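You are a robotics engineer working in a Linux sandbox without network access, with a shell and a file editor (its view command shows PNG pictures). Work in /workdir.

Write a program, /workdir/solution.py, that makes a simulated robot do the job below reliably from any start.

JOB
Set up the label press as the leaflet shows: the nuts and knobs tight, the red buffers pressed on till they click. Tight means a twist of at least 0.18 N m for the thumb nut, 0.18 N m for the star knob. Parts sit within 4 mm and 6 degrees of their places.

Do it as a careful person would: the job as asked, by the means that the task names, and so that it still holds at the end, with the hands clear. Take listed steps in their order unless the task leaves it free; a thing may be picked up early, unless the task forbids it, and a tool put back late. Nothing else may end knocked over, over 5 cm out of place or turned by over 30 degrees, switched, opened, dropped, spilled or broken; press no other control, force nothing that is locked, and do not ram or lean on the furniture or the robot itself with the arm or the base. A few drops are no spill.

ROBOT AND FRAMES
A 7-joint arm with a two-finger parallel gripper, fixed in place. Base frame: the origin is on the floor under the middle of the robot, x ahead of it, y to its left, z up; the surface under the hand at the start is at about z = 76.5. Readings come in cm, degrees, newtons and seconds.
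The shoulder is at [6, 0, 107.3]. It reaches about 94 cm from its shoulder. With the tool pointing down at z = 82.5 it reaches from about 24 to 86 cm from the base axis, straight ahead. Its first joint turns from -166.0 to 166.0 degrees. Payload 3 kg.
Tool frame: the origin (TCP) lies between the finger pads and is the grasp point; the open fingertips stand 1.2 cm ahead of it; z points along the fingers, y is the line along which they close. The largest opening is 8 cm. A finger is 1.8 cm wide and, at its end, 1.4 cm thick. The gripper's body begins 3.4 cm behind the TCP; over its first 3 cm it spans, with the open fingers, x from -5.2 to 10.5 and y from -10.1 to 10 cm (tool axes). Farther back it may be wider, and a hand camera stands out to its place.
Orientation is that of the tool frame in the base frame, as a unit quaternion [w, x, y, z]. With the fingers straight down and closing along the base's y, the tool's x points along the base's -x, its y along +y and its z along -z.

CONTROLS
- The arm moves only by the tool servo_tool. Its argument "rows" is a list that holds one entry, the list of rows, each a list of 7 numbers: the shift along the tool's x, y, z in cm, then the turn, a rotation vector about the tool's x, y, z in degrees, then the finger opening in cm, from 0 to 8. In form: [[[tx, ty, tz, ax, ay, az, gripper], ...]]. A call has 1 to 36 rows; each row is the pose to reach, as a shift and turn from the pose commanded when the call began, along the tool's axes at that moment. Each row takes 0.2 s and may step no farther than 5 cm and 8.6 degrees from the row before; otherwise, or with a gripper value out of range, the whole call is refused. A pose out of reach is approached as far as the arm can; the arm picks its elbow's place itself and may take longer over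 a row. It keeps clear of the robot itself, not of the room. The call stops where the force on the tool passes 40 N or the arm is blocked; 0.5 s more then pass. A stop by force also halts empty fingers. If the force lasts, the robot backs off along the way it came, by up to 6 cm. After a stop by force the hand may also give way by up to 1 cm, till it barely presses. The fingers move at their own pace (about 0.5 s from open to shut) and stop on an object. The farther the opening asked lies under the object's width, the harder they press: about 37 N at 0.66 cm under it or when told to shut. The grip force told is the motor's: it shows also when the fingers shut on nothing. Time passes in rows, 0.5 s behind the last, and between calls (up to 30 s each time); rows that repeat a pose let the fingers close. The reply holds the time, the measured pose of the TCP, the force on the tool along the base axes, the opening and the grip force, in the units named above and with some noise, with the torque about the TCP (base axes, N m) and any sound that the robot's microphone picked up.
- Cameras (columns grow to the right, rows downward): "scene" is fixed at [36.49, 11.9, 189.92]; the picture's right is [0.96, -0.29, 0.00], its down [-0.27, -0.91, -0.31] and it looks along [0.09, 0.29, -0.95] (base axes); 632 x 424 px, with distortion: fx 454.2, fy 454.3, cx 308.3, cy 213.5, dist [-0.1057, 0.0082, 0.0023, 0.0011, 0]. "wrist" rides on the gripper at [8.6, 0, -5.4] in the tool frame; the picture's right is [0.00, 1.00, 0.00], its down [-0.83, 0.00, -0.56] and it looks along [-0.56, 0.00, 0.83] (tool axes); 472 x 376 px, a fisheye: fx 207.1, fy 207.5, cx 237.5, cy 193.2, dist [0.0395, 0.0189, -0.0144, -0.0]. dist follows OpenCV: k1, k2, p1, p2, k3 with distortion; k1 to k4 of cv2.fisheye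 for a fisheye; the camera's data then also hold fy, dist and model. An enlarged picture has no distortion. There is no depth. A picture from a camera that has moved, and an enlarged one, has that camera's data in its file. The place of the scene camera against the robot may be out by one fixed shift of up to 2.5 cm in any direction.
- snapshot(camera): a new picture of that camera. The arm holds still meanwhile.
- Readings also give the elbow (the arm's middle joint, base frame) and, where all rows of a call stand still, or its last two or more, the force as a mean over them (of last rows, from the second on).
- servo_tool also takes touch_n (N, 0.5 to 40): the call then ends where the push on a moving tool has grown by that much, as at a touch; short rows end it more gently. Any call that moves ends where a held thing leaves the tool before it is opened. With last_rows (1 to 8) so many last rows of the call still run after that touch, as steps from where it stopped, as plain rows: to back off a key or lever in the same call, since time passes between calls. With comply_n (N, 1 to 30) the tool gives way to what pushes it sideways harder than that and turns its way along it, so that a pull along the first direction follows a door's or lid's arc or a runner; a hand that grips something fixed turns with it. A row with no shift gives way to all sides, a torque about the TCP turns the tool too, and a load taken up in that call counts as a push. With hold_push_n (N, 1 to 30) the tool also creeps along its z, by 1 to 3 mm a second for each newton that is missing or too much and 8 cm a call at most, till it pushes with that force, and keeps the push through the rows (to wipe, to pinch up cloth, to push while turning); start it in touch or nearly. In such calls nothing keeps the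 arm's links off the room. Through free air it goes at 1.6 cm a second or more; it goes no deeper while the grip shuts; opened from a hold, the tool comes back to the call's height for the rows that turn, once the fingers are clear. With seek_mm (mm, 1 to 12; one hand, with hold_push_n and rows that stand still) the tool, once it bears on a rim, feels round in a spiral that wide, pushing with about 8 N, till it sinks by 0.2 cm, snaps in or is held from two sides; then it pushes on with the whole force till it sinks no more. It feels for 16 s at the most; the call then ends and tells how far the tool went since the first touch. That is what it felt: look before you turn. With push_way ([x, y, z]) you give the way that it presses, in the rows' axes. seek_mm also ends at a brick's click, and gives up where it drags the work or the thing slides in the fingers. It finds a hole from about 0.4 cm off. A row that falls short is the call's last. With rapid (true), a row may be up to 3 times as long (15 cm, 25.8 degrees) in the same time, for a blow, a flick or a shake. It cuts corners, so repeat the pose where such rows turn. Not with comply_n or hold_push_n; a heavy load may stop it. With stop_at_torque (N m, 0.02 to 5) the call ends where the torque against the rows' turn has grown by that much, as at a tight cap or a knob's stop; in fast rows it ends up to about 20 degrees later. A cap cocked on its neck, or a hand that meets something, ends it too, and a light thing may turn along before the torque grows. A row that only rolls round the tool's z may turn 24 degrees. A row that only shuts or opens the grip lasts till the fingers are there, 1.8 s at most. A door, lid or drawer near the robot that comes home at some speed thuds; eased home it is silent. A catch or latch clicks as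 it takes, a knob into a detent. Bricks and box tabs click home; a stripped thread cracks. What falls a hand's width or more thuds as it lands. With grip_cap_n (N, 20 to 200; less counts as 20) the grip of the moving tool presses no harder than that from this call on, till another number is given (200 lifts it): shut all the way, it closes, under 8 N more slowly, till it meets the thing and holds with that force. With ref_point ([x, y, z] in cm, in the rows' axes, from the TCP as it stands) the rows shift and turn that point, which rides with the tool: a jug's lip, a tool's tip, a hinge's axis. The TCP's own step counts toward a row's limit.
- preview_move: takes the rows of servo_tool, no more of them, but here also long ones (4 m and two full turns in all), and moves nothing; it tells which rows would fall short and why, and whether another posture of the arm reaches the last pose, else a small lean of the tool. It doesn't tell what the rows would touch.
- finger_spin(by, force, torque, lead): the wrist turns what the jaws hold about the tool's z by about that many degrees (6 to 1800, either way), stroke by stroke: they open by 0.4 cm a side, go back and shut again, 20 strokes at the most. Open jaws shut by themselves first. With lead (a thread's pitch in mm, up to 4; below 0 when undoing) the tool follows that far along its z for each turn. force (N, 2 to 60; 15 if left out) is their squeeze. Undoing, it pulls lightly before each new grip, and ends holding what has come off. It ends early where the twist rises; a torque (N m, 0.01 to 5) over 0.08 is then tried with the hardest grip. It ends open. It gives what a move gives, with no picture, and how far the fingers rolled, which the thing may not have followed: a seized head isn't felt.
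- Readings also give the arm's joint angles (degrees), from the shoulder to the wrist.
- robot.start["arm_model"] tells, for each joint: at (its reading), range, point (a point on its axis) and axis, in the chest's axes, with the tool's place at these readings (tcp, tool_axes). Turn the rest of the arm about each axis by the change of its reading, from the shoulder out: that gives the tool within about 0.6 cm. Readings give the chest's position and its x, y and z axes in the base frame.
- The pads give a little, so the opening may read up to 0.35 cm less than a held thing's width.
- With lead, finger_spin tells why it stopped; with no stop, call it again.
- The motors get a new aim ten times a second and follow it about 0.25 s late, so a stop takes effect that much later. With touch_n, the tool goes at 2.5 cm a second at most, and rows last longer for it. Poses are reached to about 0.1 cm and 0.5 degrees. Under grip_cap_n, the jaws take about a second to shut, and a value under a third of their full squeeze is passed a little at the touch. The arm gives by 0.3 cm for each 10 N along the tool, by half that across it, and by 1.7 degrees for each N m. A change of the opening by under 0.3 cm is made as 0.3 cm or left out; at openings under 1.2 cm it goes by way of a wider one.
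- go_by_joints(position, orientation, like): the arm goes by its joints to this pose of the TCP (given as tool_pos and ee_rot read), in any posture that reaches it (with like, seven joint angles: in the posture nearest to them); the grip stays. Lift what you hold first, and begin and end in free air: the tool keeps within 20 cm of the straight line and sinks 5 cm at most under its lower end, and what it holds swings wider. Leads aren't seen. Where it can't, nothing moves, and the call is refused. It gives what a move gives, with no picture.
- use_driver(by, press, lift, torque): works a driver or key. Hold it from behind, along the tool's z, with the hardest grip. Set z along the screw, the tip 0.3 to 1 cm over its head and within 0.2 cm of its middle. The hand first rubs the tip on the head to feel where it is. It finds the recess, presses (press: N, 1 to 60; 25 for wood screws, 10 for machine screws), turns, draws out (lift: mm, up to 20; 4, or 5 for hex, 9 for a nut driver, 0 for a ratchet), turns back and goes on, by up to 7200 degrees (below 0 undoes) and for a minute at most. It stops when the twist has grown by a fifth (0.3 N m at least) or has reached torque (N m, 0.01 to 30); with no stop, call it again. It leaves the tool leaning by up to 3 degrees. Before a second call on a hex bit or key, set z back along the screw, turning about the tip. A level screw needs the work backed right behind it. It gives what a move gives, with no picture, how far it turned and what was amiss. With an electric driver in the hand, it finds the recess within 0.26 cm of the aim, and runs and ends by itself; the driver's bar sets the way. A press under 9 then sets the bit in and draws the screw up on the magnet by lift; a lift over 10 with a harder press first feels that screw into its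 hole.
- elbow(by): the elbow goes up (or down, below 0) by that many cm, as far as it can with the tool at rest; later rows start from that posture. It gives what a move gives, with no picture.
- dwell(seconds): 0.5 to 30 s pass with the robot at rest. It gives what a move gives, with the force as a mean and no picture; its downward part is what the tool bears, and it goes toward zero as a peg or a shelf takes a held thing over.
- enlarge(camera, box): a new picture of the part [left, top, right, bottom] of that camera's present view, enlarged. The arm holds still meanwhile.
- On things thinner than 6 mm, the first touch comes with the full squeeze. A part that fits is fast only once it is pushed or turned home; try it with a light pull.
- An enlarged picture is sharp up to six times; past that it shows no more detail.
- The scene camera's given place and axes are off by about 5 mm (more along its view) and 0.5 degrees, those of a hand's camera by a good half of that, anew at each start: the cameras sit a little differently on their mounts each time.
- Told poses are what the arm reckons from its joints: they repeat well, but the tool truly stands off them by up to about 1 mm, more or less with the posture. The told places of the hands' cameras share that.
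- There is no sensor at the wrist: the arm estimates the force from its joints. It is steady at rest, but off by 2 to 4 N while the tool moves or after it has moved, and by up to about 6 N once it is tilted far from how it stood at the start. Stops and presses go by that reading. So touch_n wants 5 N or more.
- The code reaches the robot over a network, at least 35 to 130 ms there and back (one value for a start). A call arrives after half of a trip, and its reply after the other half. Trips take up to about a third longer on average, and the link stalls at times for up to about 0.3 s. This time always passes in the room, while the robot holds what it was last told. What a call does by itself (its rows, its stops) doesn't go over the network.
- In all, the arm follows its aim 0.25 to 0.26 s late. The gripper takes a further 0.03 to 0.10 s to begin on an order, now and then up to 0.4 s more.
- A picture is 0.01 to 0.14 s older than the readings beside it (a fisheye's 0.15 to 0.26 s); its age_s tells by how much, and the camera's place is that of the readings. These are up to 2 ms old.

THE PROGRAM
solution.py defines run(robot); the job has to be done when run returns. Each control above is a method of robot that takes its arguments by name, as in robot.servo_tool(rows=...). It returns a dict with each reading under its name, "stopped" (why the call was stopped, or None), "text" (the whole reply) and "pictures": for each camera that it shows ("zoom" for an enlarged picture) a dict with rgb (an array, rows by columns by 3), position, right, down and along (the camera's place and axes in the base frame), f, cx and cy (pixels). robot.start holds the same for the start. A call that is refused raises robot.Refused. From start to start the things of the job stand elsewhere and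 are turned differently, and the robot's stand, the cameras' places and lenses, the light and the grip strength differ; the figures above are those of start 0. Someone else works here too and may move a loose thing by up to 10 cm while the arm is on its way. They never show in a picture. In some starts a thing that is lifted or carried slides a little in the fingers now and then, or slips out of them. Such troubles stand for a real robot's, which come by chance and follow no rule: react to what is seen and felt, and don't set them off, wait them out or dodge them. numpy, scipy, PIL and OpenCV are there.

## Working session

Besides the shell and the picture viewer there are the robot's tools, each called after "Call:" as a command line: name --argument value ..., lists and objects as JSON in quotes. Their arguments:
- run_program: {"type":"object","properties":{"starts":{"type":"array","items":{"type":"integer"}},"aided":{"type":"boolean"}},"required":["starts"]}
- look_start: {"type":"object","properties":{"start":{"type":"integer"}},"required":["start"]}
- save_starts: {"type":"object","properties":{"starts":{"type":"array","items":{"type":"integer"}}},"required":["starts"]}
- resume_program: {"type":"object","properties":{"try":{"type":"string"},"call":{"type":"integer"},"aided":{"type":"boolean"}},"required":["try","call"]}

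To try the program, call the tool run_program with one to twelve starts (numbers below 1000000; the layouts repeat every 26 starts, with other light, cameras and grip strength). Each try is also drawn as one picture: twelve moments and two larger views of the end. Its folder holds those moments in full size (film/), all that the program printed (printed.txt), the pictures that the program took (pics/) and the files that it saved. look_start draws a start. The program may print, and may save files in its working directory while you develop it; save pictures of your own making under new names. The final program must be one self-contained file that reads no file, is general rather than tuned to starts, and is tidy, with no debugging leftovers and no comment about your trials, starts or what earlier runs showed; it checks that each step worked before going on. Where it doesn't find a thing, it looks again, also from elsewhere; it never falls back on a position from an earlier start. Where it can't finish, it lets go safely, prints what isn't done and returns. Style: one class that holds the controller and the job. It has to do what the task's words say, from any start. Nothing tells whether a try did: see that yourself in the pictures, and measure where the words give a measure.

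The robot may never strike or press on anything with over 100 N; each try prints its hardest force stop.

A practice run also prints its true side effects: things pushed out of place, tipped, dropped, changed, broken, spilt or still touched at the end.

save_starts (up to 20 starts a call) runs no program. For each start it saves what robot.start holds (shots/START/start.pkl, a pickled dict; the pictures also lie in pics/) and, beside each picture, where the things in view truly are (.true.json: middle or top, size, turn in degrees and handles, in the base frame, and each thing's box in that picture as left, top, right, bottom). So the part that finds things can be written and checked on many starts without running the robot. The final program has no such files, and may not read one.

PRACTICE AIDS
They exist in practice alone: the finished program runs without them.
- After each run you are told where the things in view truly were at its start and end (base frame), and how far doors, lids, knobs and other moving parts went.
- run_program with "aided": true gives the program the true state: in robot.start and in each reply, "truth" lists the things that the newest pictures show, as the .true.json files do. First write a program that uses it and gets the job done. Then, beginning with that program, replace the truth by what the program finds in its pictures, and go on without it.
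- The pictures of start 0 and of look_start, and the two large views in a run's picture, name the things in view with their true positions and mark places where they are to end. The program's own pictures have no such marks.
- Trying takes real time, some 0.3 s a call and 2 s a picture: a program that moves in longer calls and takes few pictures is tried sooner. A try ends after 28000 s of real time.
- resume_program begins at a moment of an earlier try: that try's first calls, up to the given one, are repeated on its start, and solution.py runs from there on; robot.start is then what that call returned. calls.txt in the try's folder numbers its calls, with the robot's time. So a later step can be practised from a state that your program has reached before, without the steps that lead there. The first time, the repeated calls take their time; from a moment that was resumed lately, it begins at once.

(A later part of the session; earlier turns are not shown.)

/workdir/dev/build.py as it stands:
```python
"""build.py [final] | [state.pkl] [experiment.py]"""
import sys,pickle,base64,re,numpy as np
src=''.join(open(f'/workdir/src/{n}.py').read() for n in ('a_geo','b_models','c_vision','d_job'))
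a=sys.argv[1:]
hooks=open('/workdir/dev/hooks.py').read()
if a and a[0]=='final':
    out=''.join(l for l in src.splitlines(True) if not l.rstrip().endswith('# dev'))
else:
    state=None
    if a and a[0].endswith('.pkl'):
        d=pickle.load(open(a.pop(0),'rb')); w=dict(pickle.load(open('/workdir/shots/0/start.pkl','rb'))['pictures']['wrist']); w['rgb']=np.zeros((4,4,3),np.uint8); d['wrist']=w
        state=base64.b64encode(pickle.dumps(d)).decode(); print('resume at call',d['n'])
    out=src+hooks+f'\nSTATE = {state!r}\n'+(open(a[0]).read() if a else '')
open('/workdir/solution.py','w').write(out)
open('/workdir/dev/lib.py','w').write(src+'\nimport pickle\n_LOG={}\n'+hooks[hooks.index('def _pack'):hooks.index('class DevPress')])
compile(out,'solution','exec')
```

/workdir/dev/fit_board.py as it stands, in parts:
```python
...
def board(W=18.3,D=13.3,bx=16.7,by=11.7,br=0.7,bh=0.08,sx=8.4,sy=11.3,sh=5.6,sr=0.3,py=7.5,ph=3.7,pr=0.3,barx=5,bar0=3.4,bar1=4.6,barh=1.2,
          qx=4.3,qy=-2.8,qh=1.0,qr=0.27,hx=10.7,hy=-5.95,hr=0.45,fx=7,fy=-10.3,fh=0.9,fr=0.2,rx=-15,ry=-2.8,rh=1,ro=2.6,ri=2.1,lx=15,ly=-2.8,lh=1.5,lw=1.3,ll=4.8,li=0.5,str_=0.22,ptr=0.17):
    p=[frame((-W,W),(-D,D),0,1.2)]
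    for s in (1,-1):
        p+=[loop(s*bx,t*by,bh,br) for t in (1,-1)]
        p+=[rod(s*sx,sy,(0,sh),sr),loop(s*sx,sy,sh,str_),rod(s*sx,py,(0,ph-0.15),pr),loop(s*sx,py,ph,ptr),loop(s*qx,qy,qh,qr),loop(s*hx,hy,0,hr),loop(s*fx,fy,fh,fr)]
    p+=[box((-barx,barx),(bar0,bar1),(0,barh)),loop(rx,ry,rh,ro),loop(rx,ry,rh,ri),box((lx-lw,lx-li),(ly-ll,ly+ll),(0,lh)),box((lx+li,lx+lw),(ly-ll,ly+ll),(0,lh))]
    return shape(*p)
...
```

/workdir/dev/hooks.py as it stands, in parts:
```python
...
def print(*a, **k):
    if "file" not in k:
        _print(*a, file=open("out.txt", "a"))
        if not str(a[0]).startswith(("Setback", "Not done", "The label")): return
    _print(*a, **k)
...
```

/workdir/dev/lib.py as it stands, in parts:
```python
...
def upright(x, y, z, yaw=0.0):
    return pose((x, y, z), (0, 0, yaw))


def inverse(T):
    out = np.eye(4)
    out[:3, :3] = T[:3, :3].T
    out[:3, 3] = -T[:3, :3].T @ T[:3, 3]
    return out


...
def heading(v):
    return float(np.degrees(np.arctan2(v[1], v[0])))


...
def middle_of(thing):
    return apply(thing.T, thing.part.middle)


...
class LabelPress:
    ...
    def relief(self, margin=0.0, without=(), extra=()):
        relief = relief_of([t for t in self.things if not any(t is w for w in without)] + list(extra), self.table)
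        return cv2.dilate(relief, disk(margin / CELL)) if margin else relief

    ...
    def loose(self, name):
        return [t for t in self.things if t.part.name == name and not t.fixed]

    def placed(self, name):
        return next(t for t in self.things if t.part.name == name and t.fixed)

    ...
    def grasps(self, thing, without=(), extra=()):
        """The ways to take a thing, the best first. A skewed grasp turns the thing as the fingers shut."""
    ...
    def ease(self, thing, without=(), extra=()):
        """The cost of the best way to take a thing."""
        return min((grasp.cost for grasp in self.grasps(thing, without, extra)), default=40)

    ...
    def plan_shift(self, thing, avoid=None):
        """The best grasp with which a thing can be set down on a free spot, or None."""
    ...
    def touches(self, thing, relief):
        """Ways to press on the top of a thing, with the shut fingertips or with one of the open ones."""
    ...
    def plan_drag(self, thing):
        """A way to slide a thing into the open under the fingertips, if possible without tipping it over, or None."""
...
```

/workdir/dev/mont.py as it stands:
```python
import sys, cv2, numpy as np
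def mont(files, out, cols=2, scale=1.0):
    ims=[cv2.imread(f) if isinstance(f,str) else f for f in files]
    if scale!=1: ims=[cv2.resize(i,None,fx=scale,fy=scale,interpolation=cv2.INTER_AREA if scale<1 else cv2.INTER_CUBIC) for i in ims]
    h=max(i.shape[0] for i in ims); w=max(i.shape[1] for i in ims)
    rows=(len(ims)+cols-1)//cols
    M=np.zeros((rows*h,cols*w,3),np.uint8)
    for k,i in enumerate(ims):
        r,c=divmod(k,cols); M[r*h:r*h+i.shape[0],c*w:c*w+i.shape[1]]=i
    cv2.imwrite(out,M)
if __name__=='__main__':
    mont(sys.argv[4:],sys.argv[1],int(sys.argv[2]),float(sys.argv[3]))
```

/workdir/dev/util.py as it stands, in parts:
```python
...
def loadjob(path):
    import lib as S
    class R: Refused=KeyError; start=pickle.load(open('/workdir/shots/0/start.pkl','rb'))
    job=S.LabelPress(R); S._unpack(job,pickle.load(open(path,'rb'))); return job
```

```bash
cd /workdir && sed -n 790,1031p src/d_job.py; cat dev/t28.py | head -90; ls dev
```

```text
                seated = self.start_thread(goal)
            elif name in PRESSED:
                seated = self.press_home(goal)
            else:
                seated = gap < 0.3 or self.push(goal) < 0.3 or self.feel_in(goal) < 0.3 or self.lower(goal, 12) < 0.4
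                error = (goal - self.held_pose())[:2, 3]
                if seated and np.linalg.norm(error) > 0.25:
                    self.follow(between(self.tool, pose((*error, 0.05)) @ self.tool, 0.1), touch_n=6)
                    print("   centred", error.round(2), (goal - self.held_pose())[:2, 3].round(2))  # dev
            if seated:
                return
        raise RuntimeError(f"the {name} did not go on")

    def open_fingers(self, least, most):
        """Opens the fingers at least that wide, and wider as far as there is room."""
        def roomy(opening):
            return headroom(relief, finger_points(self.tool, opening)) > -0.1

        relief = self.relief(0.5)
        self.set_fingers(min(8.0, max([least, *itertools.takewhile(roomy, np.linspace(least, most, 5))])))

    def let_go(self, T):
        """Opens the fingers and lifts them clear of the part, which is taken to be at T."""
        thing = Record(part=self.held.part, T=T, fixed=False, quality=0.6)
        width = max(self.held.hold.width, self.reply["width"])
        self.open_fingers(width + 1.0, width + 2.2)
        self.held = None
        self.things.append(thing)
        clear = raised(self.tool, max(corners_of(thing)[:, 2].max() + 3.5 - self.tool[2, 3], 2))
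        self.follow(between(self.tool, clear, 1.0) + [clear])
        self.open_fingers(self.opening, 8.0)
        return thing

    def set_down(self, spots):
        """Sets the held part down on one of the spots."""
        held, goal = self.held, None
        for measured in (False, True):
            spots = spots if goal is None else sorted(spots, key=lambda s: np.linalg.norm(s.point - goal[:3, 3]))[:1]
            landing = self.landing(held.part, held.inside, held.hold.width, spots, self.relief(0.3), held.tilt)
            if landing is None and goal is None:
                raise RuntimeError(f"there is no room for the {held.part.name}")
            goal = landing.goal if landing else goal
            self.travel(raised(goal, 1.2 if measured else 2.2) @ inverse(held.inside))
            if not measured:
                with contextlib.suppress(RuntimeError):
                    self.check_hold()
        self.lower(goal)
        self.let_go(self.held_pose())

    def drag(self, thing, plan):
        """Slides a thing over the table under the fingertips."""
        self.set_fingers(plan.opening)
        self.travel(raised(plan.T, 1.0))
        self.shunned.append(plan.T)
        if self.follow(between(self.tool, raised(plan.T, -0.8), 0.2), touch_n=6):
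            raise RuntimeError(f"the {thing.part.name} is not where it was")
        self.follow(between(self.tool, pose(plan.shift) @ self.tool, 0.4), hold_push_n=7, push_way=self.downward())
        print("   dragged", plan.shift.round(1), self.reply["force"])  # dev
        thing.T, thing.quality = pose(plan.shift) @ thing.T, 0.6
        self.move(raised(self.tool, 4), 1.0)
        self.set_fingers(8.0)

    def sits_at(self, thing, goal, height):
        """Whether a thing is seen to sit level at its goal, or no more than that height over it."""
        part, screens = thing.part, self.screens(goal[:3, 3], 12, thing)
        yaws = range(0, 72, 12) if part.name == "knob" else [0]
        starts = [thing.T @ upright(0, 0, z, yaw) for z in np.arange(0, height, 0.45) for yaw in yaws]
        self.set_fingers(8.0)
        for again in (False, True, True):
            if again:
                self.look_at(middle_of(thing), 18, 90)
            view = self.close_up(np.vstack([apply(raised(goal, z), part.corners) for z in (0, height)]))
            seen = max((fit([view], part.shape, T, (0.15, 0.15, 0.1, 1, 1, 3), (0.3, 0.2, 0.1, 0.06), screens=screens)
                        for T in starts), key=lambda fitted: fitted.support)
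            error = inverse(goal) @ seen.T
            print("   placed support %.2f" % seen.support, error[:3, 3].round(2), turn_of(error).round(1))  # dev
            if seen.support > 0.55 and np.hypot(*error[:2, 3]) < 0.38 and error[2, 3] < height and error[2, 2] > 0.997:
                thing.T = upright(*seen.T[:2, 3], goal[2, 3], heading(seen.T[:3, 0]))
                return True
        thing.T, thing.quality = (seen.T, SURE) if seen.support > 0.8 and not thing.fixed else (thing.T, 0.6)
        return False

    def recover(self):
        """Gets the hand free after a setback: a part that is still held is set down, a lost one is looked for."""
        if self.holding():
            try:
                self.set_down(self.free_spots(self.held.part, self.tool[:3, 3]))
            except RuntimeError:
                stuck = self.holding() and self.reply["stopped"]
                if not stuck:
                    raise
                self.let_go(self.held_pose())
            return
        below = np.array([*self.tool[:2, 3], self.table])
        if self.opening < 0.1:
            self.set_fingers(min(8.0, self.reply["width"] + 2.0))
        lost, self.held = self.held, None
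        self.move(raised(self.tool, max(self.table + 12 - self.tool[2, 3], 1)), 1.5)
        if self.ground is not None:
            self.scan(below, 32)
            self.search(lost.part if lost else PARTS[STEPS[self.done][0]], below + Z)

    # ------------------------------------------------------------ tightening

    def reach_round(self, thing, height):
        """Brings the open fingers round a nut or knob on its stud, with the wrist wound back."""
        T = hand_pose(thing.T[:3, 3] + height * Z, 0)
        T = about(T[:3, 3], (150 - wrist_of(T)[1]) * Z) @ T
        self.set_fingers(thing.part.size[0] + 1.6)
        if np.linalg.norm((self.tool - T)[:3, 3]) > 1:
            self.travel(raised(T, 3))
            self.move(raised(T, 1.5), 0.5)
        self.move(T, 0.5)

    def spin(self, thing):
        """Spins a nut or knob some way down its stud, and rolls the hand back from the end of its last joint."""
        self.reach_round(thing, SPIN_HEIGHT + SPIN / 3600 * PITCH_MM)
        self.read(self.robot.finger_spin(by=SPIN, torque=TWIST, lead=PITCH_MM))
        print("   spin: at", (self.tool - thing.T)[:3, 3].round(2), self.reply["joint angles"], self.reply["text"].split("chest axes")[1].split("\n")[1:], self.reply["time"])  # dev
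        self.set_fingers(self.opening)
        self.follow([self.tool @ upright(0, 0, 0, -turn) for turn in np.arange(0, self.reply["joint angles"][6], 8)])

    def stands_firm(self, thing):
        """Turns a nut or knob on with the hardest grip; True once it stays and forces the fingers over a corner.

        That takes a twist of the squeeze times the length of a flat, which is more than the job asks for.
        """
        self.reach_round(thing, SPIN_HEIGHT)
        self.set_fingers(0.0)
        step = inverse(self.tool) @ about(thing.T[:3, 3], -7 * Z) @ self.tool
        widths, twists = [], []
        while len(widths) < 32 and self.follow([self.tool @ step] * 2):
            widths.append(self.reply["width"])
            twists.append(self.reply["torque"][2])
            if widths[-1] > min(widths) + 0.09 or min(twists[-2:]) > max(twists[0], 0) + 0.5:
                print("   firm", widths, twists, self.reply["force"], self.reply["grip_force"])  # dev
                return True
        print("   not firm", widths, twists, self.reply["force"])  # dev
        return False

    def tighten(self, thing):
        """Runs a started nut or knob down till it is tight, and looks whether it sits on its seat."""
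        self.spin(thing)
        for _ in range(3):
            self.spin(thing)
            if self.stands_firm(thing):
                self.set_fingers(thing.part.size[0] + 1.6)
                self.move(raised(self.tool, 3.5), 1.0)
                if self.sits_at(thing, thing.T, 0.25):
                    return thing
        raise RuntimeError(f"the {thing.part.name} did not come tight")

    # ------------------------------------------------------------ the job

    def make_way(self, thing):
        """Moves a part that can't be fitted from where it lies, or else one that is in its way."""
        name, middle = thing.part.name, middle_of(thing)
        others = sorted((t for t in self.things if t is not thing and not t.fixed and t.part.grips),
                        key=lambda t: np.linalg.norm(corners_of(t) - middle, axis=1).min())
        plan = self.plan_shift(thing)
        if plan is None and self.ease(thing) > 8:
            wanted = min(15, self.ease(thing) - 1)
            blocking = next((others[:n] for n in range(1, 5) if self.ease(thing, others[:n]) < wanted), [])
            thing, plan = next(((t, p) for t in blocking[::-1] if (p := self.plan_shift(t, middle))), (thing, None))
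        if plan:
            print("  shifting", thing.part.name)  # dev
            self.pick(thing, plan.grasp)
            self.shunned.append(plan.grasp.T)
            self.set_down(plan.spots)
        elif not (name in TIPPY and self.grasps(thing, others)) and (plan := self.plan_drag(thing)):
            self.drag(thing, plan)
        else:
            thing.quality = 0.6
            raise RuntimeError(f"the {name} can't be taken where it lies")

    def install(self, name, host, place):
        """One attempt at a step of the leaflet; gives the part in its place, or None if it only prepared the way."""
        if host != "board":
            self.remeasure(self.placed(host))
        goals = like_poses(PARTS[name], self.placed(host).T @ upright(*place))
        leeway = 0.85 if name in SCREWED else 0.3
        thing = self.find_stray(name)
        if thing is None:
            for other in self.boxed_in(PARTS[name], goals[0]):
                if other.part.name != name or len(self.loose(name)) > 1:
                    other.quality = 0.7
                    return self.make_way(other)
            thing = self.locate(name, goals)
        elif thing.part.name != name:
            return self.make_way(thing)
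        goal = min(goals, key=lambda T: np.linalg.norm(T - thing.T))
        if np.linalg.norm(goal - thing.T) < 1 and self.sits_at(thing, goal, leeway):
            thing.fixed = True
            return thing
        plan = self.plan(thing, goals)
        if plan is None:
            return self.make_way(thing)
        self.pick(thing, plan.grasp)
        self.seat(plan.goal)
        thing = self.let_go(upright(*self.held_pose()[:2, 3], plan.goal[2, 3], heading(self.held_pose()[:3, 0])))
        thing.fixed = self.sits_at(thing, plan.goal, leeway)
        if not thing.fixed:
            raise RuntimeError(f"the {name} does not sit in its place")
        return thing

    def persist(self, action, *arguments):
        """Tries an action till it gives a result, freeing the hand after each setback; None if it never does."""
        setbacks, upset = [], False
        for _ in range(ATTEMPTS):
            try:
                if upset:
                    self.recover()
                upset = False
                if result := action(*arguments):
                    return result
            except self.troubles as trouble:
                print("Setback:", trouble)
                setbacks, upset = setbacks + [str(trouble)], True
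                if setbacks.count(str(trouble)) >= PATIENCE:
                    break
        return None

    def work(self):
        if self.persist(self.get_bearings):
            while self.done < len(STEPS) and (thing := self.persist(self.install, *STEPS[self.done])):
                if thing.part.name in SCREWED and not self.persist(self.tighten, thing):
                    break
                self.done += 1
        with contextlib.suppress(*self.troubles):
            if self.held:
                self.recover()
        with contextlib.suppress(*self.troubles):
            if self.holding():
                self.follow(between(self.tool, raised(self.tool, self.table - self.tool[2, 3]), 0.5), touch_n=7)
                self.let_go(self.held_pose())
            self.move(raised(self.tool, max(self.table + 25 - self.tool[2, 3], 1)))
        left = [name for name, _, _ in STEPS[self.done:]]
        print("Not done: " + ", ".join(left) if left else "The label press is set up.")


def run(robot):
    LabelPress(robot).work()
import sys,time; sys.path.insert(0,'dev')
from util import *
from lib import *
def make():
    job=loadjob('runs/031_start19/state_067_step1.pkl')
    keep=[t for t in job.things if t.part.name in ('board','leaflet','screen','clamp','pot','knob','stand','squeegee')]
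    job.things=keep
    for name,host,place in STEPS[:10]+STEPS[10:11]:
        job.things.append(Record(part=PARTS[name],T=job.board.T@upright(*place),fixed=True,quality=1))
    job.done=11; job.shunned=[]
    return job
def lying(job,x,y,head):
    part=PARTS['peg']; T=upright(x,y,job.table,head)@part.rests[1].T
    T=upright(x,y,job.table,head+head-heading(T[:3,2]))@part.rests[1].T
    th=Record(part=part,T=T,fixed=False,quality=0.9); job.things.append(th); return th
if __name__=='__main__':
    job=make(); th=lying(job,58,35,-60); print(heading(th.T[:3,2]),middle_of(th))
    for g in job.grasps(th): print('  yaw %.0f tilt %.0f roll %.0f cost %.1f'%(hand_yaw(g.T),hand_tilt(g.T),wrist_of(g.T)[1],g.cost),g.hold.point)
    for i in range(4):
        p=job.plan_shift(th); g=p.grasp
        l=job.landing(th.part,g.inside,g.hold.width,p.spots,job.relief(0.3,without=[th]),hand_tilt(g.T))
        print('grasp yaw %.0f tilt %.0f cost %.1f'%(hand_yaw(g.T),hand_tilt(g.T),g.cost),'-> landing',apply(l.goal,th.part.middle).round(1),l.goal[:3,2].round(2),round(l.cost,1),[ (s.point[:2].round(0),round(s.cost,1)) for s in p.spots])
        th.T=l.goal
base.py
board0.pkl
build.py
collect.py
colours.pkl
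colours.py
d_job_v1.py
e1.py
e2.py
e3.py
e4.py
ed.py
fit_board.py
fit_board2.py
fit_parts.py
fitdims.py
geo.py
hooks.py
ims.pkl
lib.py
lib_old.py
m1.png
m2.png
m3.png
m4.png
maps.py
mont.py
o1.txt
o2.txt
pick.py
show.py
t1.py
t10.py
t11.py
t12.py
t13.py
t14.py
t15.py
t16.py
t17.py
t18.py
t19.py
t2.py
t20.py
t21.py
t22.py
t23.py
t24.py
t25.py
t26.py
t27.py
t28.py
t29.py
t3.py
t30.py
t4.py
t5.py
t6.py
t7.py
t8.py
t9.py
testplan.py
testrec.py
tidy.py
util.py
view0.py
x1.py
x10.py
x2.py
x3.py
x4.py
x5.py
x6.py
x7.py
x8.py
x9.py
```

```bash
cd /workdir && ls -d runs/*_start{11,37,63,89,115,141,167} 2>/dev/null; ls runs/*_start{11,37,63,89,115,141}/state_* 2>/dev/null | head -40; cat dev/util.py; cat dev/t29.py; sed -n 1,330p src/b_models.py | grep -n -i -A14 'buffer\|LEAFLET =' | head -120
```

```text
runs/017_start37
runs/021_start63
runs/027_start141
runs/017_start37/state_031_recover.pkl
runs/017_start37/state_067_recover.pkl
runs/017_start37/state_112_step0.pkl
runs/017_start37/state_130_step1.pkl
runs/017_start37/state_148_step2.pkl
runs/017_start37/state_165_step3.pkl
runs/017_start37/state_182_step4.pkl
runs/017_start37/state_200_step5.pkl
runs/017_start37/state_220_tighten5.pkl
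runs/017_start37/state_264_step6.pkl
runs/017_start37/state_284_tighten6.pkl
runs/017_start37/state_328_step7.pkl
runs/017_start37/state_345_step8.pkl
runs/017_start37/state_364_step9.pkl
runs/017_start37/state_377_step9.pkl
runs/017_start37/state_395_step10.pkl
runs/017_start37/state_413_step11.pkl
runs/017_start37/state_430_step12.pkl
runs/017_start37/state_451_step13.pkl
runs/017_start37/state_472_step14.pkl
runs/017_start37/state_496_tighten14.pkl
runs/017_start37/state_540_step15.pkl
runs/017_start37/state_557_step15.pkl
runs/017_start37/state_581_tighten15.pkl
runs/017_start37/state_626_step16.pkl
runs/017_start37/state_644_step17.pkl
runs/017_start37/state_662_end.pkl
runs/021_start63/state_047_step0.pkl
runs/021_start63/state_070_step1.pkl
runs/021_start63/state_092_step2.pkl
runs/021_start63/state_112_step3.pkl
runs/021_start63/state_127_recover.pkl
runs/021_start63/state_132_step3.pkl
runs/021_start63/state_155_step3.pkl
runs/021_start63/state_176_step4.pkl
runs/021_start63/state_198_step5.pkl
runs/021_start63/state_221_tighten5.pkl
runs/021_start63/state_268_step6.pkl
runs/021_start63/state_283_recover.pkl
runs/021_start63/state_297_step6.pkl
import sys,pickle,json,glob,time
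sys.path.insert(0,'/workdir/dev')
from mont import mont
import cv2, numpy as np
def drawfit(view,items,scale=1,colour=(255,0,255),screens=()):
    import solution as S
    im=np.ascontiguousarray(view.rgb[:,:,::-1])
    if scale!=1: im=cv2.resize(im,None,fx=scale,fy=scale,interpolation=cv2.INTER_CUBIC)
    for item,T in items:
        e=S.find_edges(view,item,T,0.01,[*view.hand,*screens])
        if len(e.index):
            for p in S.project(view,S.apply(T,e.points)):
                cv2.circle(im,(int(round(((p[0]+.5)*scale-.5)*16)),int(round(((p[1]+.5)*scale-.5)*16))),10,colour,-1,cv2.LINE_AA,4)
    return im
def truth(s):
    import solution as S
    th={}
    for c in ('scene','wrist'):
        for t in json.load(open(f'/workdir/shots/{s%26}/pics/000_{c}.true.json'))['things']: th[(t['name'],tuple(t['centre']))]=t
    out=[]
    for (n,c),t in th.items():
        k=n.split()[-1]
        out.append((k,S.upright(c[0],c[1],74.38,t['yaw']),t))
    return out
def hullmask(view,solids,T):
    import solution as S
    m=np.zeros(view.rgb.shape[:2],np.uint8)
    for s in solids:
        w=S.apply(T,s.corners)
        if S.apply(S.inverse(view.T),w)[:,2].min()<1: continue
        cv2.fillConvexPoly(m,cv2.convexHull((S.project(view,w)*16).astype(np.int32)),1,shift=4)
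    return m
def loadview(v):
    import lib as S
    v=S.Record(**v); v.light=cv2.GaussianBlur(v.rgb.astype(np.float32)**S.GAMMA,(0,0),0.7); return v
def loadjob(path):
    import lib as S
    class R: Refused=KeyError; start=pickle.load(open('/workdir/shots/0/start.pkl','rb'))
    job=S.LabelPress(R); S._unpack(job,pickle.load(open(path,'rb'))); return job
"""Does re-orienting converge? Ideal physics: a part set down falls to its nearest rest."""
import sys,time; sys.path.insert(0,'dev')
from util import *
from lib import *
import random as rnd
seed=int(sys.argv[1]); rnd.seed(seed); rng=np.random.default_rng(seed); t_end=time.time()+float(sys.argv[2])
runs=[r for r in glob.glob('runs/02[678]_start*') if glob.glob(r+'/state_*_step17.pkl')]
def rest_of(part,T,table):
    up=T[2,:3]  # world up in the part's frame
    def cands():
        yield np.array([0,0,1.]),np.eye(4)
    if part.period in (0,72):
        lean=np.degrees(np.arccos(np.clip(up[2],-1,1)))
        base=part.corners[part.corners[:,2]<0.01]; tip=heading((part.middle[2],np.ptp(base[:,:2],axis=0).min()/2))
        want=np.array([0,0,1.]) if lean<tip else np.array([0,0,-1.]) if lean>135 else unit(up*(1,1,0))
    else:
        k=np.argmax(np.abs(up)*(1/part.size)**0.7); want=np.eye(3)[k]*np.sign(up[k])
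    T=about(apply(T,part.middle),turn_between(T[:3,:3]@want,Z))@T
    return raised(T,table-apply(T,part.corners)[:,2].min())
names=sys.argv[3].split(',') if len(sys.argv)>3 else ['peg','peg','nut','buffer','knob','block','strap','pot','squeegee','clamp','platen']
while time.time()<t_end:
    name=rnd.choice(names); step=rnd.choice([i for i,s in enumerate(STEPS) if s[0]==name])
    r=rnd.choice(runs); fs=sorted(glob.glob(r+'/state_*_step%d.pkl'%step))
    if not fs: continue
    job=loadjob(fs[0]); job.shunned=[]
    if not job.loose(name): continue
    th=job.loose(name)[0]; part=th.part; rest=rnd.choice(part.rests[1:])
    spots=job.free_spots(part,middle_of(th)+rng.normal(size=3)*20,[th])
    if not spots: continue
    p=rnd.choice(spots).point if rnd.random()<0.6 else np.array([*middle_of(th)[:2],job.table])
    th.T=upright(*p,rnd.uniform(0,360))@rest.T; th.quality=0.9
    if headroom(job.relief(without=[th]),apply(th.T,part.points))<-0.1: continue
    _,host,place=STEPS[step]; goals=like_poses(part,job.placed(host).T@upright(*place))
    log=[];t=time.time(); start=(middle_of(th).round(0),th.T[:3,2].round(1))
    for i in range(9):
        if job.plan(th,goals): log.append('FIT'); break
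        pl=job.plan_shift(th)
        if not pl: log.append('NOSHIFT'); break
        g=pl.grasp; l=job.landing(part,g.inside,g.hold.width,pl.spots,job.relief(0.3,without=[th]),hand_tilt(g.T))
        job.shunned.append(g.T)
        th.T=rest_of(part,l.goal,job.table)
        log.append('%d>%d z%.0f c%.0f'%(hand_tilt(g.T),hand_tilt(l.goal@inverse(g.inside)),th.T[2,2],pl.cost))
    print(name,r[5:],step,*start,'|',' | '.join(log),'%.0fs'%(time.time()-t),'' if log[-1]=='FIT' and len(log)<5 else '<<<<<<',flush=True)
129:LEAFLET = kind("leaflet", leaflet_shape(0, 5), "white, grey board wood teal blue", 360,
130-               bulk=shape(*[leaflet_shape(z, z + 2.2) for z in np.arange(0, 26, 2.2)]))
131-PARTS = {part.name: part for part in (
132-    kind("screen", screen_shape(), "blue, wood yellow board", 360, (),
133-         [grip((0, 7.49, 0.8), Y, 2.2, 0.8), grip((0, -7.61, 0.8), Y, 2.0, 0.8, 6)]
134-         + [grip((9 * s, y, 0.8), X, 2.0, 0.8, 6 + abs(y) / 4) for s in SIDES for y in (0, -4, 4)],
135-         zones=(brick(span(7.02), (-5.69, 5.47), (0, 0.08)), screen_bars())),
136-    kind("arm", arm_shape(), "teal, white grey", 360, (OVER,),
137-         [grip((x, 2.7, 1.0), Y, 2.3, 0.85, abs(x)) for x in (0, 3, -3)]),
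138-    kind("platen", slab(5.5, 2.8, 1.56, [(4.3, 0), (-4.3, 0)], 0.44, 0.6), "white, grey", 180, (ON_Y,),
139-         [grip((x, 0, 0.8), Y, 5.6, 0.8, abs(x)) for x in (0, 2.5, -2.5, 4.6, -4.6)] + end_grips(4.3, 1.56, 1.0)),
140-    kind("clamp", slab(5.5, 1.0, 0.98, [(3.5, 0), (-3.5, 0)], 0.33), "white, grey", 180, (ON_Y,),
141-         [grip((x, 0, 0.5), Y, 2.0, 0.55, abs(x)) for x in (0, 3, -3, 4.8, -4.8)] + end_grips(4.3, 0.98, 1.0)),
142-    kind("squeegee", shape(cushion(span(4), span(0.89), (2.05, 5.42), 0.44), box(span(4), span(0.28), (0, 2.6))),
143-         "brown green, wood", 180, (ON_Y,),
--
161:    kind("buffer", shape(disc((0, 1.8), 0.8), holes([(0, 0)], 0, 0.3)), "red", 0, (OVER, ON_X),
162-         [grip((0, 0, 1.2), None, 1.6, 0.6), grip((0, 0, 0.6), None, 1.6, 0.6, 2)]),
163-)}
164-
165-# The leaflet's steps: a part, what it sits on, and its place (x, y, z, yaw) in that thing's frame.
166-STEPS = [
167-    *[("block", "board", (8.5 * s, 9.5, 0, 0)) for s in SIDES],
168-    ("arm", "board", (0, 6.7, 1.2, 0)),
169-    *[("strap", "board", (8.5 * s, 9.5, 3.0, 0)) for s in SIDES],
170-    *[("nut", "board", (8.5 * s, 11.4, 4.0, 0)) for s in SIDES],
171-    ("platen", "board", (0, -3, 0, 0)),
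172:    *[("buffer", "board", (7 * s, -10.5, 0, 0)) for s in SIDES],
173-    *[("peg", "board", (10.84 * s, -6.02, -1.35, 0)) for s in SIDES],
174-    ("screen", "arm", (0, -9.7, 0.6, 0)),
175-    ("clamp", "arm", (0, -2.2, 2.2, 0)),
176-    *[("knob", "arm", (3.5 * s, -2.2, 3.2, 0)) for s in SIDES],
177-    ("pot", "board", (-15.2, -3, 0, 0)),
178-    ("squeegee", "board", (15.2, -3, 0, 90)),
179-]
180-
181-
182-# ---------------------------------------------------------------- the hand and the arm
183-
184-LENS = np.array([[0, -0.8271, -0.562, 8.63], [1, 0, 0, 0], [0, -0.562, 0.8271, -5.37], [0, 0, 0, 1]])
185-SHOULDER = np.array([6.0, 0.0, 107.3])
186-UPPER_ARM, FOREARM = 32.7, 39.3
```

```bash
cd /workdir && grep -n 'def \|^[A-Z_]* = ' src/a_geo.py src/b_models.py; sed -n '/^def hand_pose/,$p' src/a_geo.py | head -150
```

```text
src/a_geo.py:15:def pose(shift=(0, 0, 0), turn=(0, 0, 0)):
src/a_geo.py:22:def upright(x, y, z, yaw=0.0):
src/a_geo.py:26:def inverse(T):
src/a_geo.py:33:def about(point, turn):
src/a_geo.py:38:def turned_only(T):
src/a_geo.py:44:def apply(T, points):
src/a_geo.py:48:def turn_of(T):
src/a_geo.py:52:def unit(v):
src/a_geo.py:57:def turn_between(a, b):
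src/a_geo.py:62:def heading(v):
src/a_geo.py:66:def wrap(angle, period=360.0):
src/a_geo.py:72:GAMMA = 2.2
src/a_geo.py:75:def make_view(picture):
src/a_geo.py:87:def to_pixels(view, v):
src/a_geo.py:105:def project(view, points):
src/a_geo.py:109:def in_picture(view, pixels, margin=0):
src/a_geo.py:114:def sample(image, pixels):
src/a_geo.py:124:SPACING = 0.15
src/a_geo.py:127:def shape(*pieces, edges=(), sides=(), solids=()):
src/a_geo.py:133:def moved(T, item):
src/a_geo.py:141:def line(a, b, trim=0.12):
src/a_geo.py:149:def loop(x, y, z, radius):
src/a_geo.py:155:    def point(a):
src/a_geo.py:160:def frame(xs, ys, z, trim=0.12):
src/a_geo.py:165:def solid(corners):
src/a_geo.py:172:def brick(xs, ys, zs):
src/a_geo.py:176:def box(xs, ys, zs, trim=0.12):
src/a_geo.py:181:def cushion(xs, ys, zs, radius):
src/a_geo.py:188:def drum(x, y, zs, radius, top=None):
src/a_geo.py:194:def rod(x, y, zs, radius, top=None):
src/a_geo.py:199:def skin(boxes, grow, spacing):
src/a_geo.py:211:def body_points(item):
src/a_geo.py:220:def outline(item, eye):
src/a_geo.py:236:def hidden(points, eye, solids, grow):
src/a_geo.py:251:def find_edges(view, item, T, reach, screens=()):
src/a_geo.py:285:def fit(views, item, T, spread, reaches, axes=np.eye(3), screens=(), mount_spread=None):
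src/b_models.py:7:BOARD_THICKNESS = 2.0
src/b_models.py:8:SIDES = (1, -1)
src/b_models.py:11:def span(half, middle=0.0):
src/b_models.py:15:def pin(x, y, zs, radius, tip, chamfer):
src/b_models.py:19:def holes(places, z, radius):
src/b_models.py:23:def disc(zs, radius):
src/b_models.py:27:def board_shape():
src/b_models.py:39:def block_shape():
src/b_models.py:51:def arm_shape():
src/b_models.py:62:def screen_bars():
src/b_models.py:67:def screen_shape():
src/b_models.py:73:def knob_shape():
src/b_models.py:74:    def lobes(angle):
src/b_models.py:80:def slab(half_x, half_y, height, places, radius, trim=0.12):
src/b_models.py:85:def leaflet_shape(low, high):
src/b_models.py:91:def grip(point, across, width, depth, cost=0.0):
src/b_models.py:99:def end_grips(x, height, depth):
src/b_models.py:104:def kind(name, item, colours, period, falls=(), grips=(), bulk=None, zones=()):
src/b_models.py:126:BOARD = kind("board", board_shape(), "board", 180)
src/b_models.py:127:BOARD_RIM = frame(span(18.46), span(13.46), 0, 1.2)
src/b_models.py:128:STAND = kind("stand", box(span(8.5), span(1.8), (0, 1.85)), "wood, brown", 180)
src/b_models.py:129:LEAFLET = kind("leaflet", leaflet_shape(0, 5), "white, grey board wood teal blue", 360,
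src/b_models.py:131:PARTS = {part.name: part for part in (
src/b_models.py:166:STEPS = [
src/b_models.py:184:LENS = np.array([[0, -0.8271, -0.562, 8.63], [1, 0, 0, 0], [0, -0.562, 0.8271, -5.37], [0, 0, 0, 1]])
src/b_models.py:185:SHOULDER = np.array([6.0, 0.0, 107.3])
src/b_models.py:187:WRIST_REACH = 71.6
src/b_models.py:188:ROLL_SPAN = 155.0
src/b_models.py:189:CLEAR_SIGHT = 14.0
src/b_models.py:190:PICTURE_SIZE = np.array([472, 376])
src/b_models.py:191:PALM = np.s_[345:372, 150:320]
src/b_models.py:194:def hand_pose(point, yaw, tilt=0.0):
src/b_models.py:199:def eye_pose(point, distance, yaw, tilt, sight=CLEAR_SIGHT):
src/b_models.py:207:def hand_yaw(T):
src/b_models.py:211:def hand_tilt(T):
src/b_models.py:215:def hand_lean(T):
src/b_models.py:219:def finger_boxes(opening):
src/b_models.py:226:BODY_BOXES = [(span(2.7), span(10.2), (-5.5, -3.4)), (span(3.3), span(10.2), (-10.5, -5.5)),
src/b_models.py:232:def finger_skin(opening):
src/b_models.py:236:BODY_SKIN = np.vstack([skin(BODY_BOXES[:-1], 0.3, 0.7), skin(BODY_BOXES[-1:], 0.5, 1.5)])
src/b_models.py:237:HOUSING_SKIN = 6.5 * unit(skin([(span(1), span(1), span(1))], 0, 0.25))
src/b_models.py:240:def wrist_of(T):
src/b_models.py:249:def overbend(T, wrist):
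src/b_models.py:258:def in_reach(T, slack=0.0):
src/b_models.py:264:def between(start, goal, pace=4.3):
src/b_models.py:276:def raised(T, height):
src/b_models.py:283:CELL = 0.25
src/b_models.py:284:MAP_CORNER = np.array([-70.0, -130.0])
src/b_models.py:285:MAP_SIZE = (1040, 820)
src/b_models.py:288:def paint(size, outlines):
src/b_models.py:295:def disk(radius):
src/b_models.py:299:def solids_of(thing):
src/b_models.py:303:def relief_of(things, floor):
src/b_models.py:316:def map_cells(points):
src/b_models.py:321:def headroom(relief, points):
src/b_models.py:325:def finger_points(T, opening):
src/b_models.py:329:def hand_points(T, opening):
```

```bash
cd /workdir && export OMP_NUM_THREADS=1 OPENBLAS_NUM_THREADS=1 && sed -n 85,125p src/b_models.py; sed -n 184,332p src/b_models.py; python3 dev/build.py >/dev/null; cp final_037.py solution.py; ls runs/027_start141/state_*; cat > dev/t31.py <<'E'
import sys,time; sys.path.insert(0,'dev')
from util import *
from lib import *
def make(x=61.1,y=45.9,head=None):
    job=loadjob(sorted(glob.glob('runs/027_start141/state_*_step9.pkl'))[0]); job.shunned=[]
    for t in job.things: print(t.part.name,t.fixed,middle_of(t).round(1))
    return job
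job=make()
E
python3 dev/t31.py
```

```text
def leaflet_shape(low, high):
    """A level slice of the leaflet's wedge; its frame lies in the middle of its front foot."""
    corners = [(21 * s, y, z) for s in SIDES for z in (low, high) for y in (0.51 * z, 19.3 - 0.21 * z)]
    return shape(solid(corners), *[line(corners[i], corners[j]) for i, j in ((0, 4), (0, 1), (0, 2), (4, 5), (4, 6))])


def grip(point, across, width, depth, cost=0.0):
    """A place to take a thing: the fingers close along across (None: any way square to its axis) on that width.

    The faces that they meet reach as far as depth round the point.
    """
    return Record(point=np.array(point, float), across=across, width=width, depth=depth, cost=cost)


def end_grips(x, height, depth):
    """Grips for a flat thing that has fallen on its side, by which it can be stood on its end."""
    return [grip((x * s, 0, height / 2), Z, height, depth, 6) for s in SIDES]


def kind(name, item, colours, period, falls=(), grips=(), bulk=None, zones=()):
    """A kind of thing. It looks the same every period degrees (0: round) and may lie turned by each of falls.

    It is looked for by the colours before the comma and may show those behind it too. Of two zones,
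    the second shows only the latter.
    """
    corners = np.vstack([s.corners for s in item.solids])
    middle = (corners.min(0) + corners.max(0)) / 2
    rests = []
    for turn in [(0, 0, 0), *falls]:
        turned = pose(turn=turn) @ pose(-middle)
        rests.append(Record(T=pose((0, 0, -apply(turned, corners)[:, 2].min())) @ turned,
                            period=period if np.linalg.norm(turn) in (0, 180) else 360))
    return Record(name=name, shape=item, solids=(bulk or item).solids, period=period, rests=rests, grips=grips,
                  overturns=[OVER, (0, 180, 0)] if OVER in falls else [],
                  key=colours.split(",")[0].split(), colours=colours.replace(",", "").split(), corners=corners,
                  middle=middle, size=np.ptp(corners, axis=0), points=body_points(item) if grips else None,
                  zones=[body_points(zone) for zone in zones or [item] if grips])


X, Y, Z = np.eye(3)
OVER, ON_X, ON_Y = (180, 0, 0), (0, 90, 0), (90, 0, 0)
LENS = np.array([[0, -0.8271, -0.562, 8.63], [1, 0, 0, 0], [0, -0.562, 0.8271, -5.37], [0, 0, 0, 1]])
SHOULDER = np.array([6.0, 0.0, 107.3])
UPPER_ARM, FOREARM = 32.7, 39.3
WRIST_REACH = 71.6
ROLL_SPAN = 155.0
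CLEAR_SIGHT = 14.0
PICTURE_SIZE = np.array([472, 376])
PALM = np.s_[345:372, 150:320]


def hand_pose(point, yaw, tilt=0.0):
    """The tool at a point, its camera side toward yaw and raised by tilt, the fingers closing level."""
    return upright(*point, yaw) @ pose(turn=(0, -tilt, 0)) @ pose(turn=(180, 0, 0))


def eye_pose(point, distance, yaw, tilt, sight=CLEAR_SIGHT):
    """The tool pose from which the camera sees a point clear of the fingers."""
    T = hand_pose((0, 0, 0), yaw, tilt)
    ray = np.array([-np.sin(np.radians(sight)), 0, np.cos(np.radians(sight))])
    T[:3, 3] = point - T[:3, :3] @ (distance * ray + LENS[:3, 3])
    return T


def hand_yaw(T):
    return heading(T[:3, 1]) + 90.0


def hand_tilt(T):
    return heading((-T[2, 2], T[2, 0]))


def hand_lean(T):
    return float(np.degrees(np.arccos(np.clip(-T[2, 2], -1, 1))))


def finger_boxes(opening):
    """The fingers from their tips back, as spans along the tool's x, y and z."""
    steps = [(-0.15, 1.45, -1.0, 1.2), (0.8, 2.0, -1.7, -0.2), (1.2, 2.6, -2.5, -1.0), (1.6, 3.2, -3.4, -1.8)]
    return [(span(0.95), sorted((s * (opening / 2 + a), s * (opening / 2 + b))), (top, tip))
            for s in SIDES for a, b, top, tip in steps]


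BODY_BOXES = [(span(2.7), span(10.2), (-5.5, -3.4)), (span(3.3), span(10.2), (-10.5, -5.5)),
              ((-5.2, -2.4), span(2.2), (-8.0, -3.4)), ((6.7, 10.6), span(1.7), (-8.5, -3.4)),
              ((3.0, 8.0), span(1.2), (-11.0, -6.0)), (span(5.0), span(5.0), (-27.0, -10.5))]


@functools.lru_cache(None)
def finger_skin(opening):
    return skin(finger_boxes(opening), 0.05, 0.35)


BODY_SKIN = np.vstack([skin(BODY_BOXES[:-1], 0.3, 0.7), skin(BODY_BOXES[-1:], 0.5, 1.5)])
HOUSING_SKIN = 6.5 * unit(skin([(span(1), span(1), span(1))], 0, 0.25))


def wrist_of(T):
    """The middle of the wrist for a tool pose, and the hand's roll against the arm (0: camera toward the base)."""
    along = T[:3, 2]
    back = T[:3, 3] - 20.7 * along
    outward = unit((back - SHOULDER) - ((back - SHOULDER) @ along) * along)
    roll = heading((-outward @ T[:3, 0], np.cross(outward, T[:3, 0]) @ along))
    return back - 8.8 * outward, wrap(roll - 45.0) + 45.0


def overbend(T, wrist):
    """By how much the hand points farther up than the forearm; the wrist bends only a little that way."""
    way = wrist - SHOULDER
    length = np.clip(np.linalg.norm(way), 10, UPPER_ARM + FOREARM - 0.1)
    opening = np.arccos((FOREARM ** 2 + length ** 2 - UPPER_ARM ** 2) / (2 * FOREARM * length))
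    droop = opening - np.arctan2(way[2], np.hypot(*way[:2])) + np.radians(12.1)
    return float(np.degrees(np.arcsin(T[:3, 2] @ (np.sin(droop) * unit(way * (1, 1, 0)) + np.cos(droop) * Z))))


def in_reach(T, slack=0.0):
    wrist, roll = wrist_of(T)
    return (26 < np.linalg.norm(wrist - SHOULDER) < WRIST_REACH + slack and abs(roll - 45) < ROLL_SPAN + 20 * slack
            and overbend(T, wrist) < 22 + 20 * slack)


def between(start, goal, pace=4.3):
    """Poses from after start to goal, pace apart at most, turning the way round that the last joint allows."""
    swing = wrap(heading(goal[:3, 3] - SHOULDER) - heading(start[:3, 3] - SHOULDER))
    rough = swing + wrist_of(goal)[1] - wrist_of(start)[1]
    turn = rough + wrap(hand_yaw(goal) - hand_yaw(start) - rough)
    rest = turn_of(inverse(pose(turn=(0, 0, turn)) @ start) @ goal)
    shift = goal[:3, 3] - start[:3, 3]
    count = int(max(np.linalg.norm(shift) / pace, (abs(turn) + np.linalg.norm(rest)) / 7.5)) + 1
    return [pose(start[:3, 3] + share * shift, (0, 0, share * turn)) @ turned_only(start) @ pose(turn=share * rest)
            for share in np.arange(1, count + 1) / count]


def raised(T, height):
    return pose((0, 0, height)) @ T


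# ---------------------------------------------------------------- room to move
# A relief is a map of the heights of everything on the table.

CELL = 0.25
MAP_CORNER = np.array([-70.0, -130.0])
MAP_SIZE = (1040, 820)


def paint(size, outlines):
    mask = np.zeros(size, np.uint8)
    for corners in outlines:
        cv2.fillConvexPoly(mask, cv2.convexHull(np.clip(16 * corners, -4e5, 4e5).astype(np.int32)), 1, shift=4)
    return mask


def disk(radius):
    return cv2.getStructuringElement(cv2.MORPH_ELLIPSE, (2 * int(radius + 0.5) + 1,) * 2)


def solids_of(thing):
    return moved(thing.T, shape(solids=thing.part.solids)).solids


def relief_of(things, floor):
    relief = np.full(MAP_SIZE, floor, np.float32)
    for s in (s for thing in things for s in solids_of(thing)):
        at = (s.corners[:, :2] - MAP_CORNER) / CELL
        low, high = at.min(0).astype(int).clip(0), at.max(0).astype(int).clip(0) + 2
        patch = relief[low[1]:high[1], low[0]:high[0]]
        inside, up = paint(patch.shape, [at - low]) > 0, s.normals[:, 2] > 0.5
        places = MAP_CORNER + CELL * (low + np.argwhere(inside)[:, ::-1])
        heights = (s.offsets[up] - places @ s.normals[up, :2].T) / s.normals[up, 2]
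        patch[inside] = np.maximum(patch[inside], heights.min(1, initial=s.corners[:, 2].max()))
    return relief


def map_cells(points):
    column, row = np.moveaxis(np.rint((points[..., :2] - MAP_CORNER) / CELL).astype(int), -1, 0)
    return row.clip(0, MAP_SIZE[0] - 1), column.clip(0, MAP_SIZE[1] - 1)


def headroom(relief, points):
    return float((points[:, 2] - relief[map_cells(points)]).min())


def finger_points(T, opening):
    return apply(T, finger_skin(round(opening, 1)))


def hand_points(T, opening):
    return np.vstack([finger_points(T, opening), apply(T, BODY_SKIN), wrist_of(T)[0] + HOUSING_SKIN])
runs/027_start141/state_045_step0.pkl
runs/027_start141/state_068_step1.pkl
runs/027_start141/state_082_recover.pkl
runs/027_start141/state_087_step1.pkl
runs/027_start141/state_110_step2.pkl
runs/027_start141/state_134_step3.pkl
runs/027_start141/state_157_step4.pkl
runs/027_start141/state_168_recover.pkl
runs/027_start141/state_173_step4.pkl
runs/027_start141/state_179_recover.pkl
runs/027_start141/state_183_step4.pkl
runs/027_start141/state_207_step4.pkl
runs/027_start141/state_230_step5.pkl
runs/027_start141/state_244_recover.pkl
runs/027_start141/state_249_step5.pkl
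runs/027_start141/state_273_tighten5.pkl
runs/027_start141/state_316_step6.pkl
runs/027_start141/state_347_tighten6.pkl
runs/027_start141/state_392_step7.pkl
runs/027_start141/state_413_step8.pkl
runs/027_start141/state_435_step9.pkl
runs/027_start141/state_453_step9.pkl
runs/027_start141/state_475_step10.pkl
runs/027_start141/state_499_step11.pkl
runs/027_start141/state_513_recover.pkl
runs/027_start141/state_518_step11.pkl
runs/027_start141/state_539_step12.pkl
runs/027_start141/state_566_step13.pkl
runs/027_start141/state_593_step14.pkl
runs/027_start141/state_625_tighten14.pkl
runs/027_start141/state_668_step15.pkl
runs/027_start141/state_692_step15.pkl
runs/027_start141/state_722_tighten15.pkl
runs/027_start141/state_767_step16.pkl
runs/027_start141/state_781_recover.pkl
runs/027_start141/state_786_step16.pkl
runs/027_start141/state_811_step16.pkl
runs/027_start141/state_835_step17.pkl
runs/027_start141/state_846_recover.pkl
runs/027_start141/state_851_step17.pkl
runs/027_start141/state_870_step17.pkl
runs/027_start141/state_888_step17.pkl
runs/027_start141/state_927_recover.pkl
runs/027_start141/state_936_step17.pkl
runs/027_start141/state_980_end.pkl
board True [41.6 41.8 77.8]
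leaflet True [64.3 63.4 77. ]
screen False [27.6 80.2 75.2]
clamp False [15.8 41.5 75. ]
peg False [56.2 50.8 77.2]
peg False [77.1 13.7 77.2]
knob False [80.5  9.7 75.4]
stand False [75.  30.5 75.4]
knob False [89.6 17.2 75.4]
pot False [82.3 38.1 76.6]
buffer False [63.6 44.9 75.4]
block True [54.3 42.6 78. ]
block True [42.3 54.7 78. ]
arm True [46.5 46.6 79.5]
strap True [54.4 42.6 80. ]
strap True [42.4 54.6 80. ]
nut True [55.8 43.9 81.2]
squeegee False [63.7 -1.1 77.2]
nut True [43.8 56.  81.2]
platen True [39.5 39.8 77.3]
buffer True [39.2 29.5 77.4]
```

```bash
cd /workdir && export OMP_NUM_THREADS=1 OPENBLAS_NUM_THREADS=1 && cat > dev/t31.py <<'E'
import sys,time; sys.path.insert(0,'dev')
from util import *
from lib import *
def make(x=61.1,y=45.9,head=-50,name='buffer'):
    job=loadjob(sorted(glob.glob('runs/027_start141/state_*_step9.pkl'))[0]); job.shunned=[]
    th=job.loose(name)[0]; part=th.part
    rest=[r for r in part.rests if abs(r.T[2,2])<0.1][0]
    T=upright(x,y,job.table,0)@rest.T
    th.T=upright(x,y,job.table,head-heading(T[:3,2]))@rest.T; th.quality=0.9
    return job,th
if __name__=='__main__':
  for head in (-60,-45,-30,120,135,150):
    job,th=make(head=head)
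    gs=job.grasps(th)
    others=[t for t in job.things if t is not th and not t.fixed and t.part.grips]
    t=time.time(); sh=job.plan_shift(th); t1=time.time()-t
    t=time.time(); d=job.plan_drag(th); t2=time.time()-t
    print(head,(inverse(job.board.T)@th.T)[:2,3].round(1),len(gs),'ease',job.ease(th),job.ease(th,others),'shift',sh and sh.cost,'drag',d and (d.cost,d.shift.round(1)),'touches',len(job.touches(th,job.relief(0.4,without=[th]))),round(t1,1),round(t2,1))
  print((inverse(job.board.T)@job.placed('leaflet').T)[:3,3])
E
python3 dev/t31.py
```

```text
-60 [ 9.8 17. ] 0 ease 40 40 shift None drag None touches 10 1.2 11.7
-45 [ 9.8 16.8] 0 ease 40 40 shift None drag None touches 22 0.5 7.9
-30 [ 9.8 16.5] 0 ease 40 40 shift None drag None touches 28 0.6 11.2
120 [11.6 16.5] 0 ease 40 40 shift None drag None touches 10 0.4 7.8
135 [11.6 16.8] 0 ease 40 40 shift None drag None touches 22 0.7 8.8
150 [11.6 17. ] 0 ease 40 40 shift None drag None touches 28 0.6 10.1
[ 0.37140092 21.64679293 -2.        ]
```

```bash
cd /workdir && sed -n 142,163p src/b_models.py; cat dev/ed.py; cat dev/build.py; cat dev/x8.py
```

```text
    kind("squeegee", shape(cushion(span(4), span(0.89), (2.05, 5.42), 0.44), box(span(4), span(0.28), (0, 2.6))),
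         "brown green, wood", 180, (ON_Y,),
         [grip((x, 0, 4.0), Y, 1.8, 1.2, abs(x)) for x in (0, 1.5, -1.5, 3, -3)] + end_grips(2.7, 5.42, 0.9)),
    kind("block", block_shape(), "teal", 180, (OVER, ON_X, ON_Y),
         [grip((0, 0, 1.7), Y, 6.2, 1.1), grip((0, 0, 1.3), X, 2.2, 0.4, 0.5)]
         + [grip((0, y * s, 1.7), X, 2.2, 1.1, cost) for s in SIDES for y, cost in ((1.9, 1), (2.9, 7))]),
    kind("pot", shape(rod(0, 0, (0, 3.2), 1.98), loop(0, 0, 0, 1.98), disc((3.2, 4.18), 2.1)), "white blue, grey",
         0, (OVER, ON_X), [grip((0, 0, 3.2), None, 4.2, 1.0)]),
    kind("strap", slab(1.1, 3.1, 0.98, [(0, 1.9), (0, -1.9)], 0.33), "white, grey", 180, (ON_X,),
         [grip((0, 0, 0.5), Y, 6.2, 0.55), grip((0, 0, 0.5), X, 2.2, 0.55, 0.2)]
         + [grip((0, y * s, 0.5), X, 2.2, 0.55, cost) for s in SIDES for y, cost in ((1.9, 1.5), (2.9, 7))]),
    kind("peg", shape(disc((0, 1.35), 0.4), rod(0, 0, (1.35, 4.55), 0.75), rod(0, 0, (4.55, 5.4), 0.75, 0.4),
                      loop(0, 0, 1.35, 0.75), loop(0, 0, 5.4, 0.4)), "yellow", 0, (ON_X,),
         [grip((0, 0, 3.3), None, 1.5, 0.75), grip((0, 0, 4.35), None, 1.5, 0.75, 2),
          grip((0, 0, 2.7), Z, 5.4, 0.4, 5)]),
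    kind("knob", knob_shape(), "grey", 72, (OVER, ON_X),
         [grip((0, 0, 1.2), upright(0, 0, 0, yaw)[:3, 0], 2.8, 0.6) for yaw in range(0, 360, 72)]),
    kind("nut", shape(disc((0.52, 1.52), 1.24), disc((0, 0.52), 0.8), holes([(0, 0)], 1.52, 0.33),
                      holes([(0, 0)], 0, 0.33)), "yellow", 0, (OVER, ON_X), [grip((0, 0, 1.0), None, 2.55, 0.5)]),
    kind("buffer", shape(disc((0, 1.8), 0.8), holes([(0, 0)], 0, 0.3)), "red", 0, (OVER, ON_X),
         [grip((0, 0, 1.2), None, 1.6, 0.6), grip((0, 0, 0.6), None, 1.6, 0.6, 2)]),
)}
V, J, M, G, H = 'src/c_vision.py', 'src/d_job.py', 'src/b_models.py', 'src/a_geo.py', 'dev/hooks.py'
def sub(path, old, new):
    s = open(path).read()
    assert s.count(old) == 1, (path, old[:60], s.count(old))
    open(path, 'w').write(s.replace(old, new))
"""build.py [final] | [state.pkl] [experiment.py]"""
import sys,pickle,base64,re,numpy as np
src=''.join(open(f'/workdir/src/{n}.py').read() for n in ('a_geo','b_models','c_vision','d_job'))
a=sys.argv[1:]
hooks=open('/workdir/dev/hooks.py').read()
if a and a[0]=='final':
    out=''.join(l for l in src.splitlines(True) if not l.rstrip().endswith('# dev'))
else:
    state=None
    if a and a[0].endswith('.pkl'):
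        d=pickle.load(open(a.pop(0),'rb')); w=dict(pickle.load(open('/workdir/shots/0/start.pkl','rb'))['pictures']['wrist']); w['rgb']=np.zeros((4,4,3),np.uint8); d['wrist']=w
        state=base64.b64encode(pickle.dumps(d)).decode(); print('resume at call',d['n'])
    out=src+hooks+f'\nSTATE = {state!r}\n'+(open(a[0]).read() if a else '')
open('/workdir/solution.py','w').write(out)
open('/workdir/dev/lib.py','w').write(src+'\nimport pickle\n_LOG={}\n'+hooks[hooks.index('def _pack'):hooks.index('class DevPress')])
compile(out,'solution','exec')
def experiment(job):
    STEPS[:] = STEPS[:job.done + 1]
    job.work()
```

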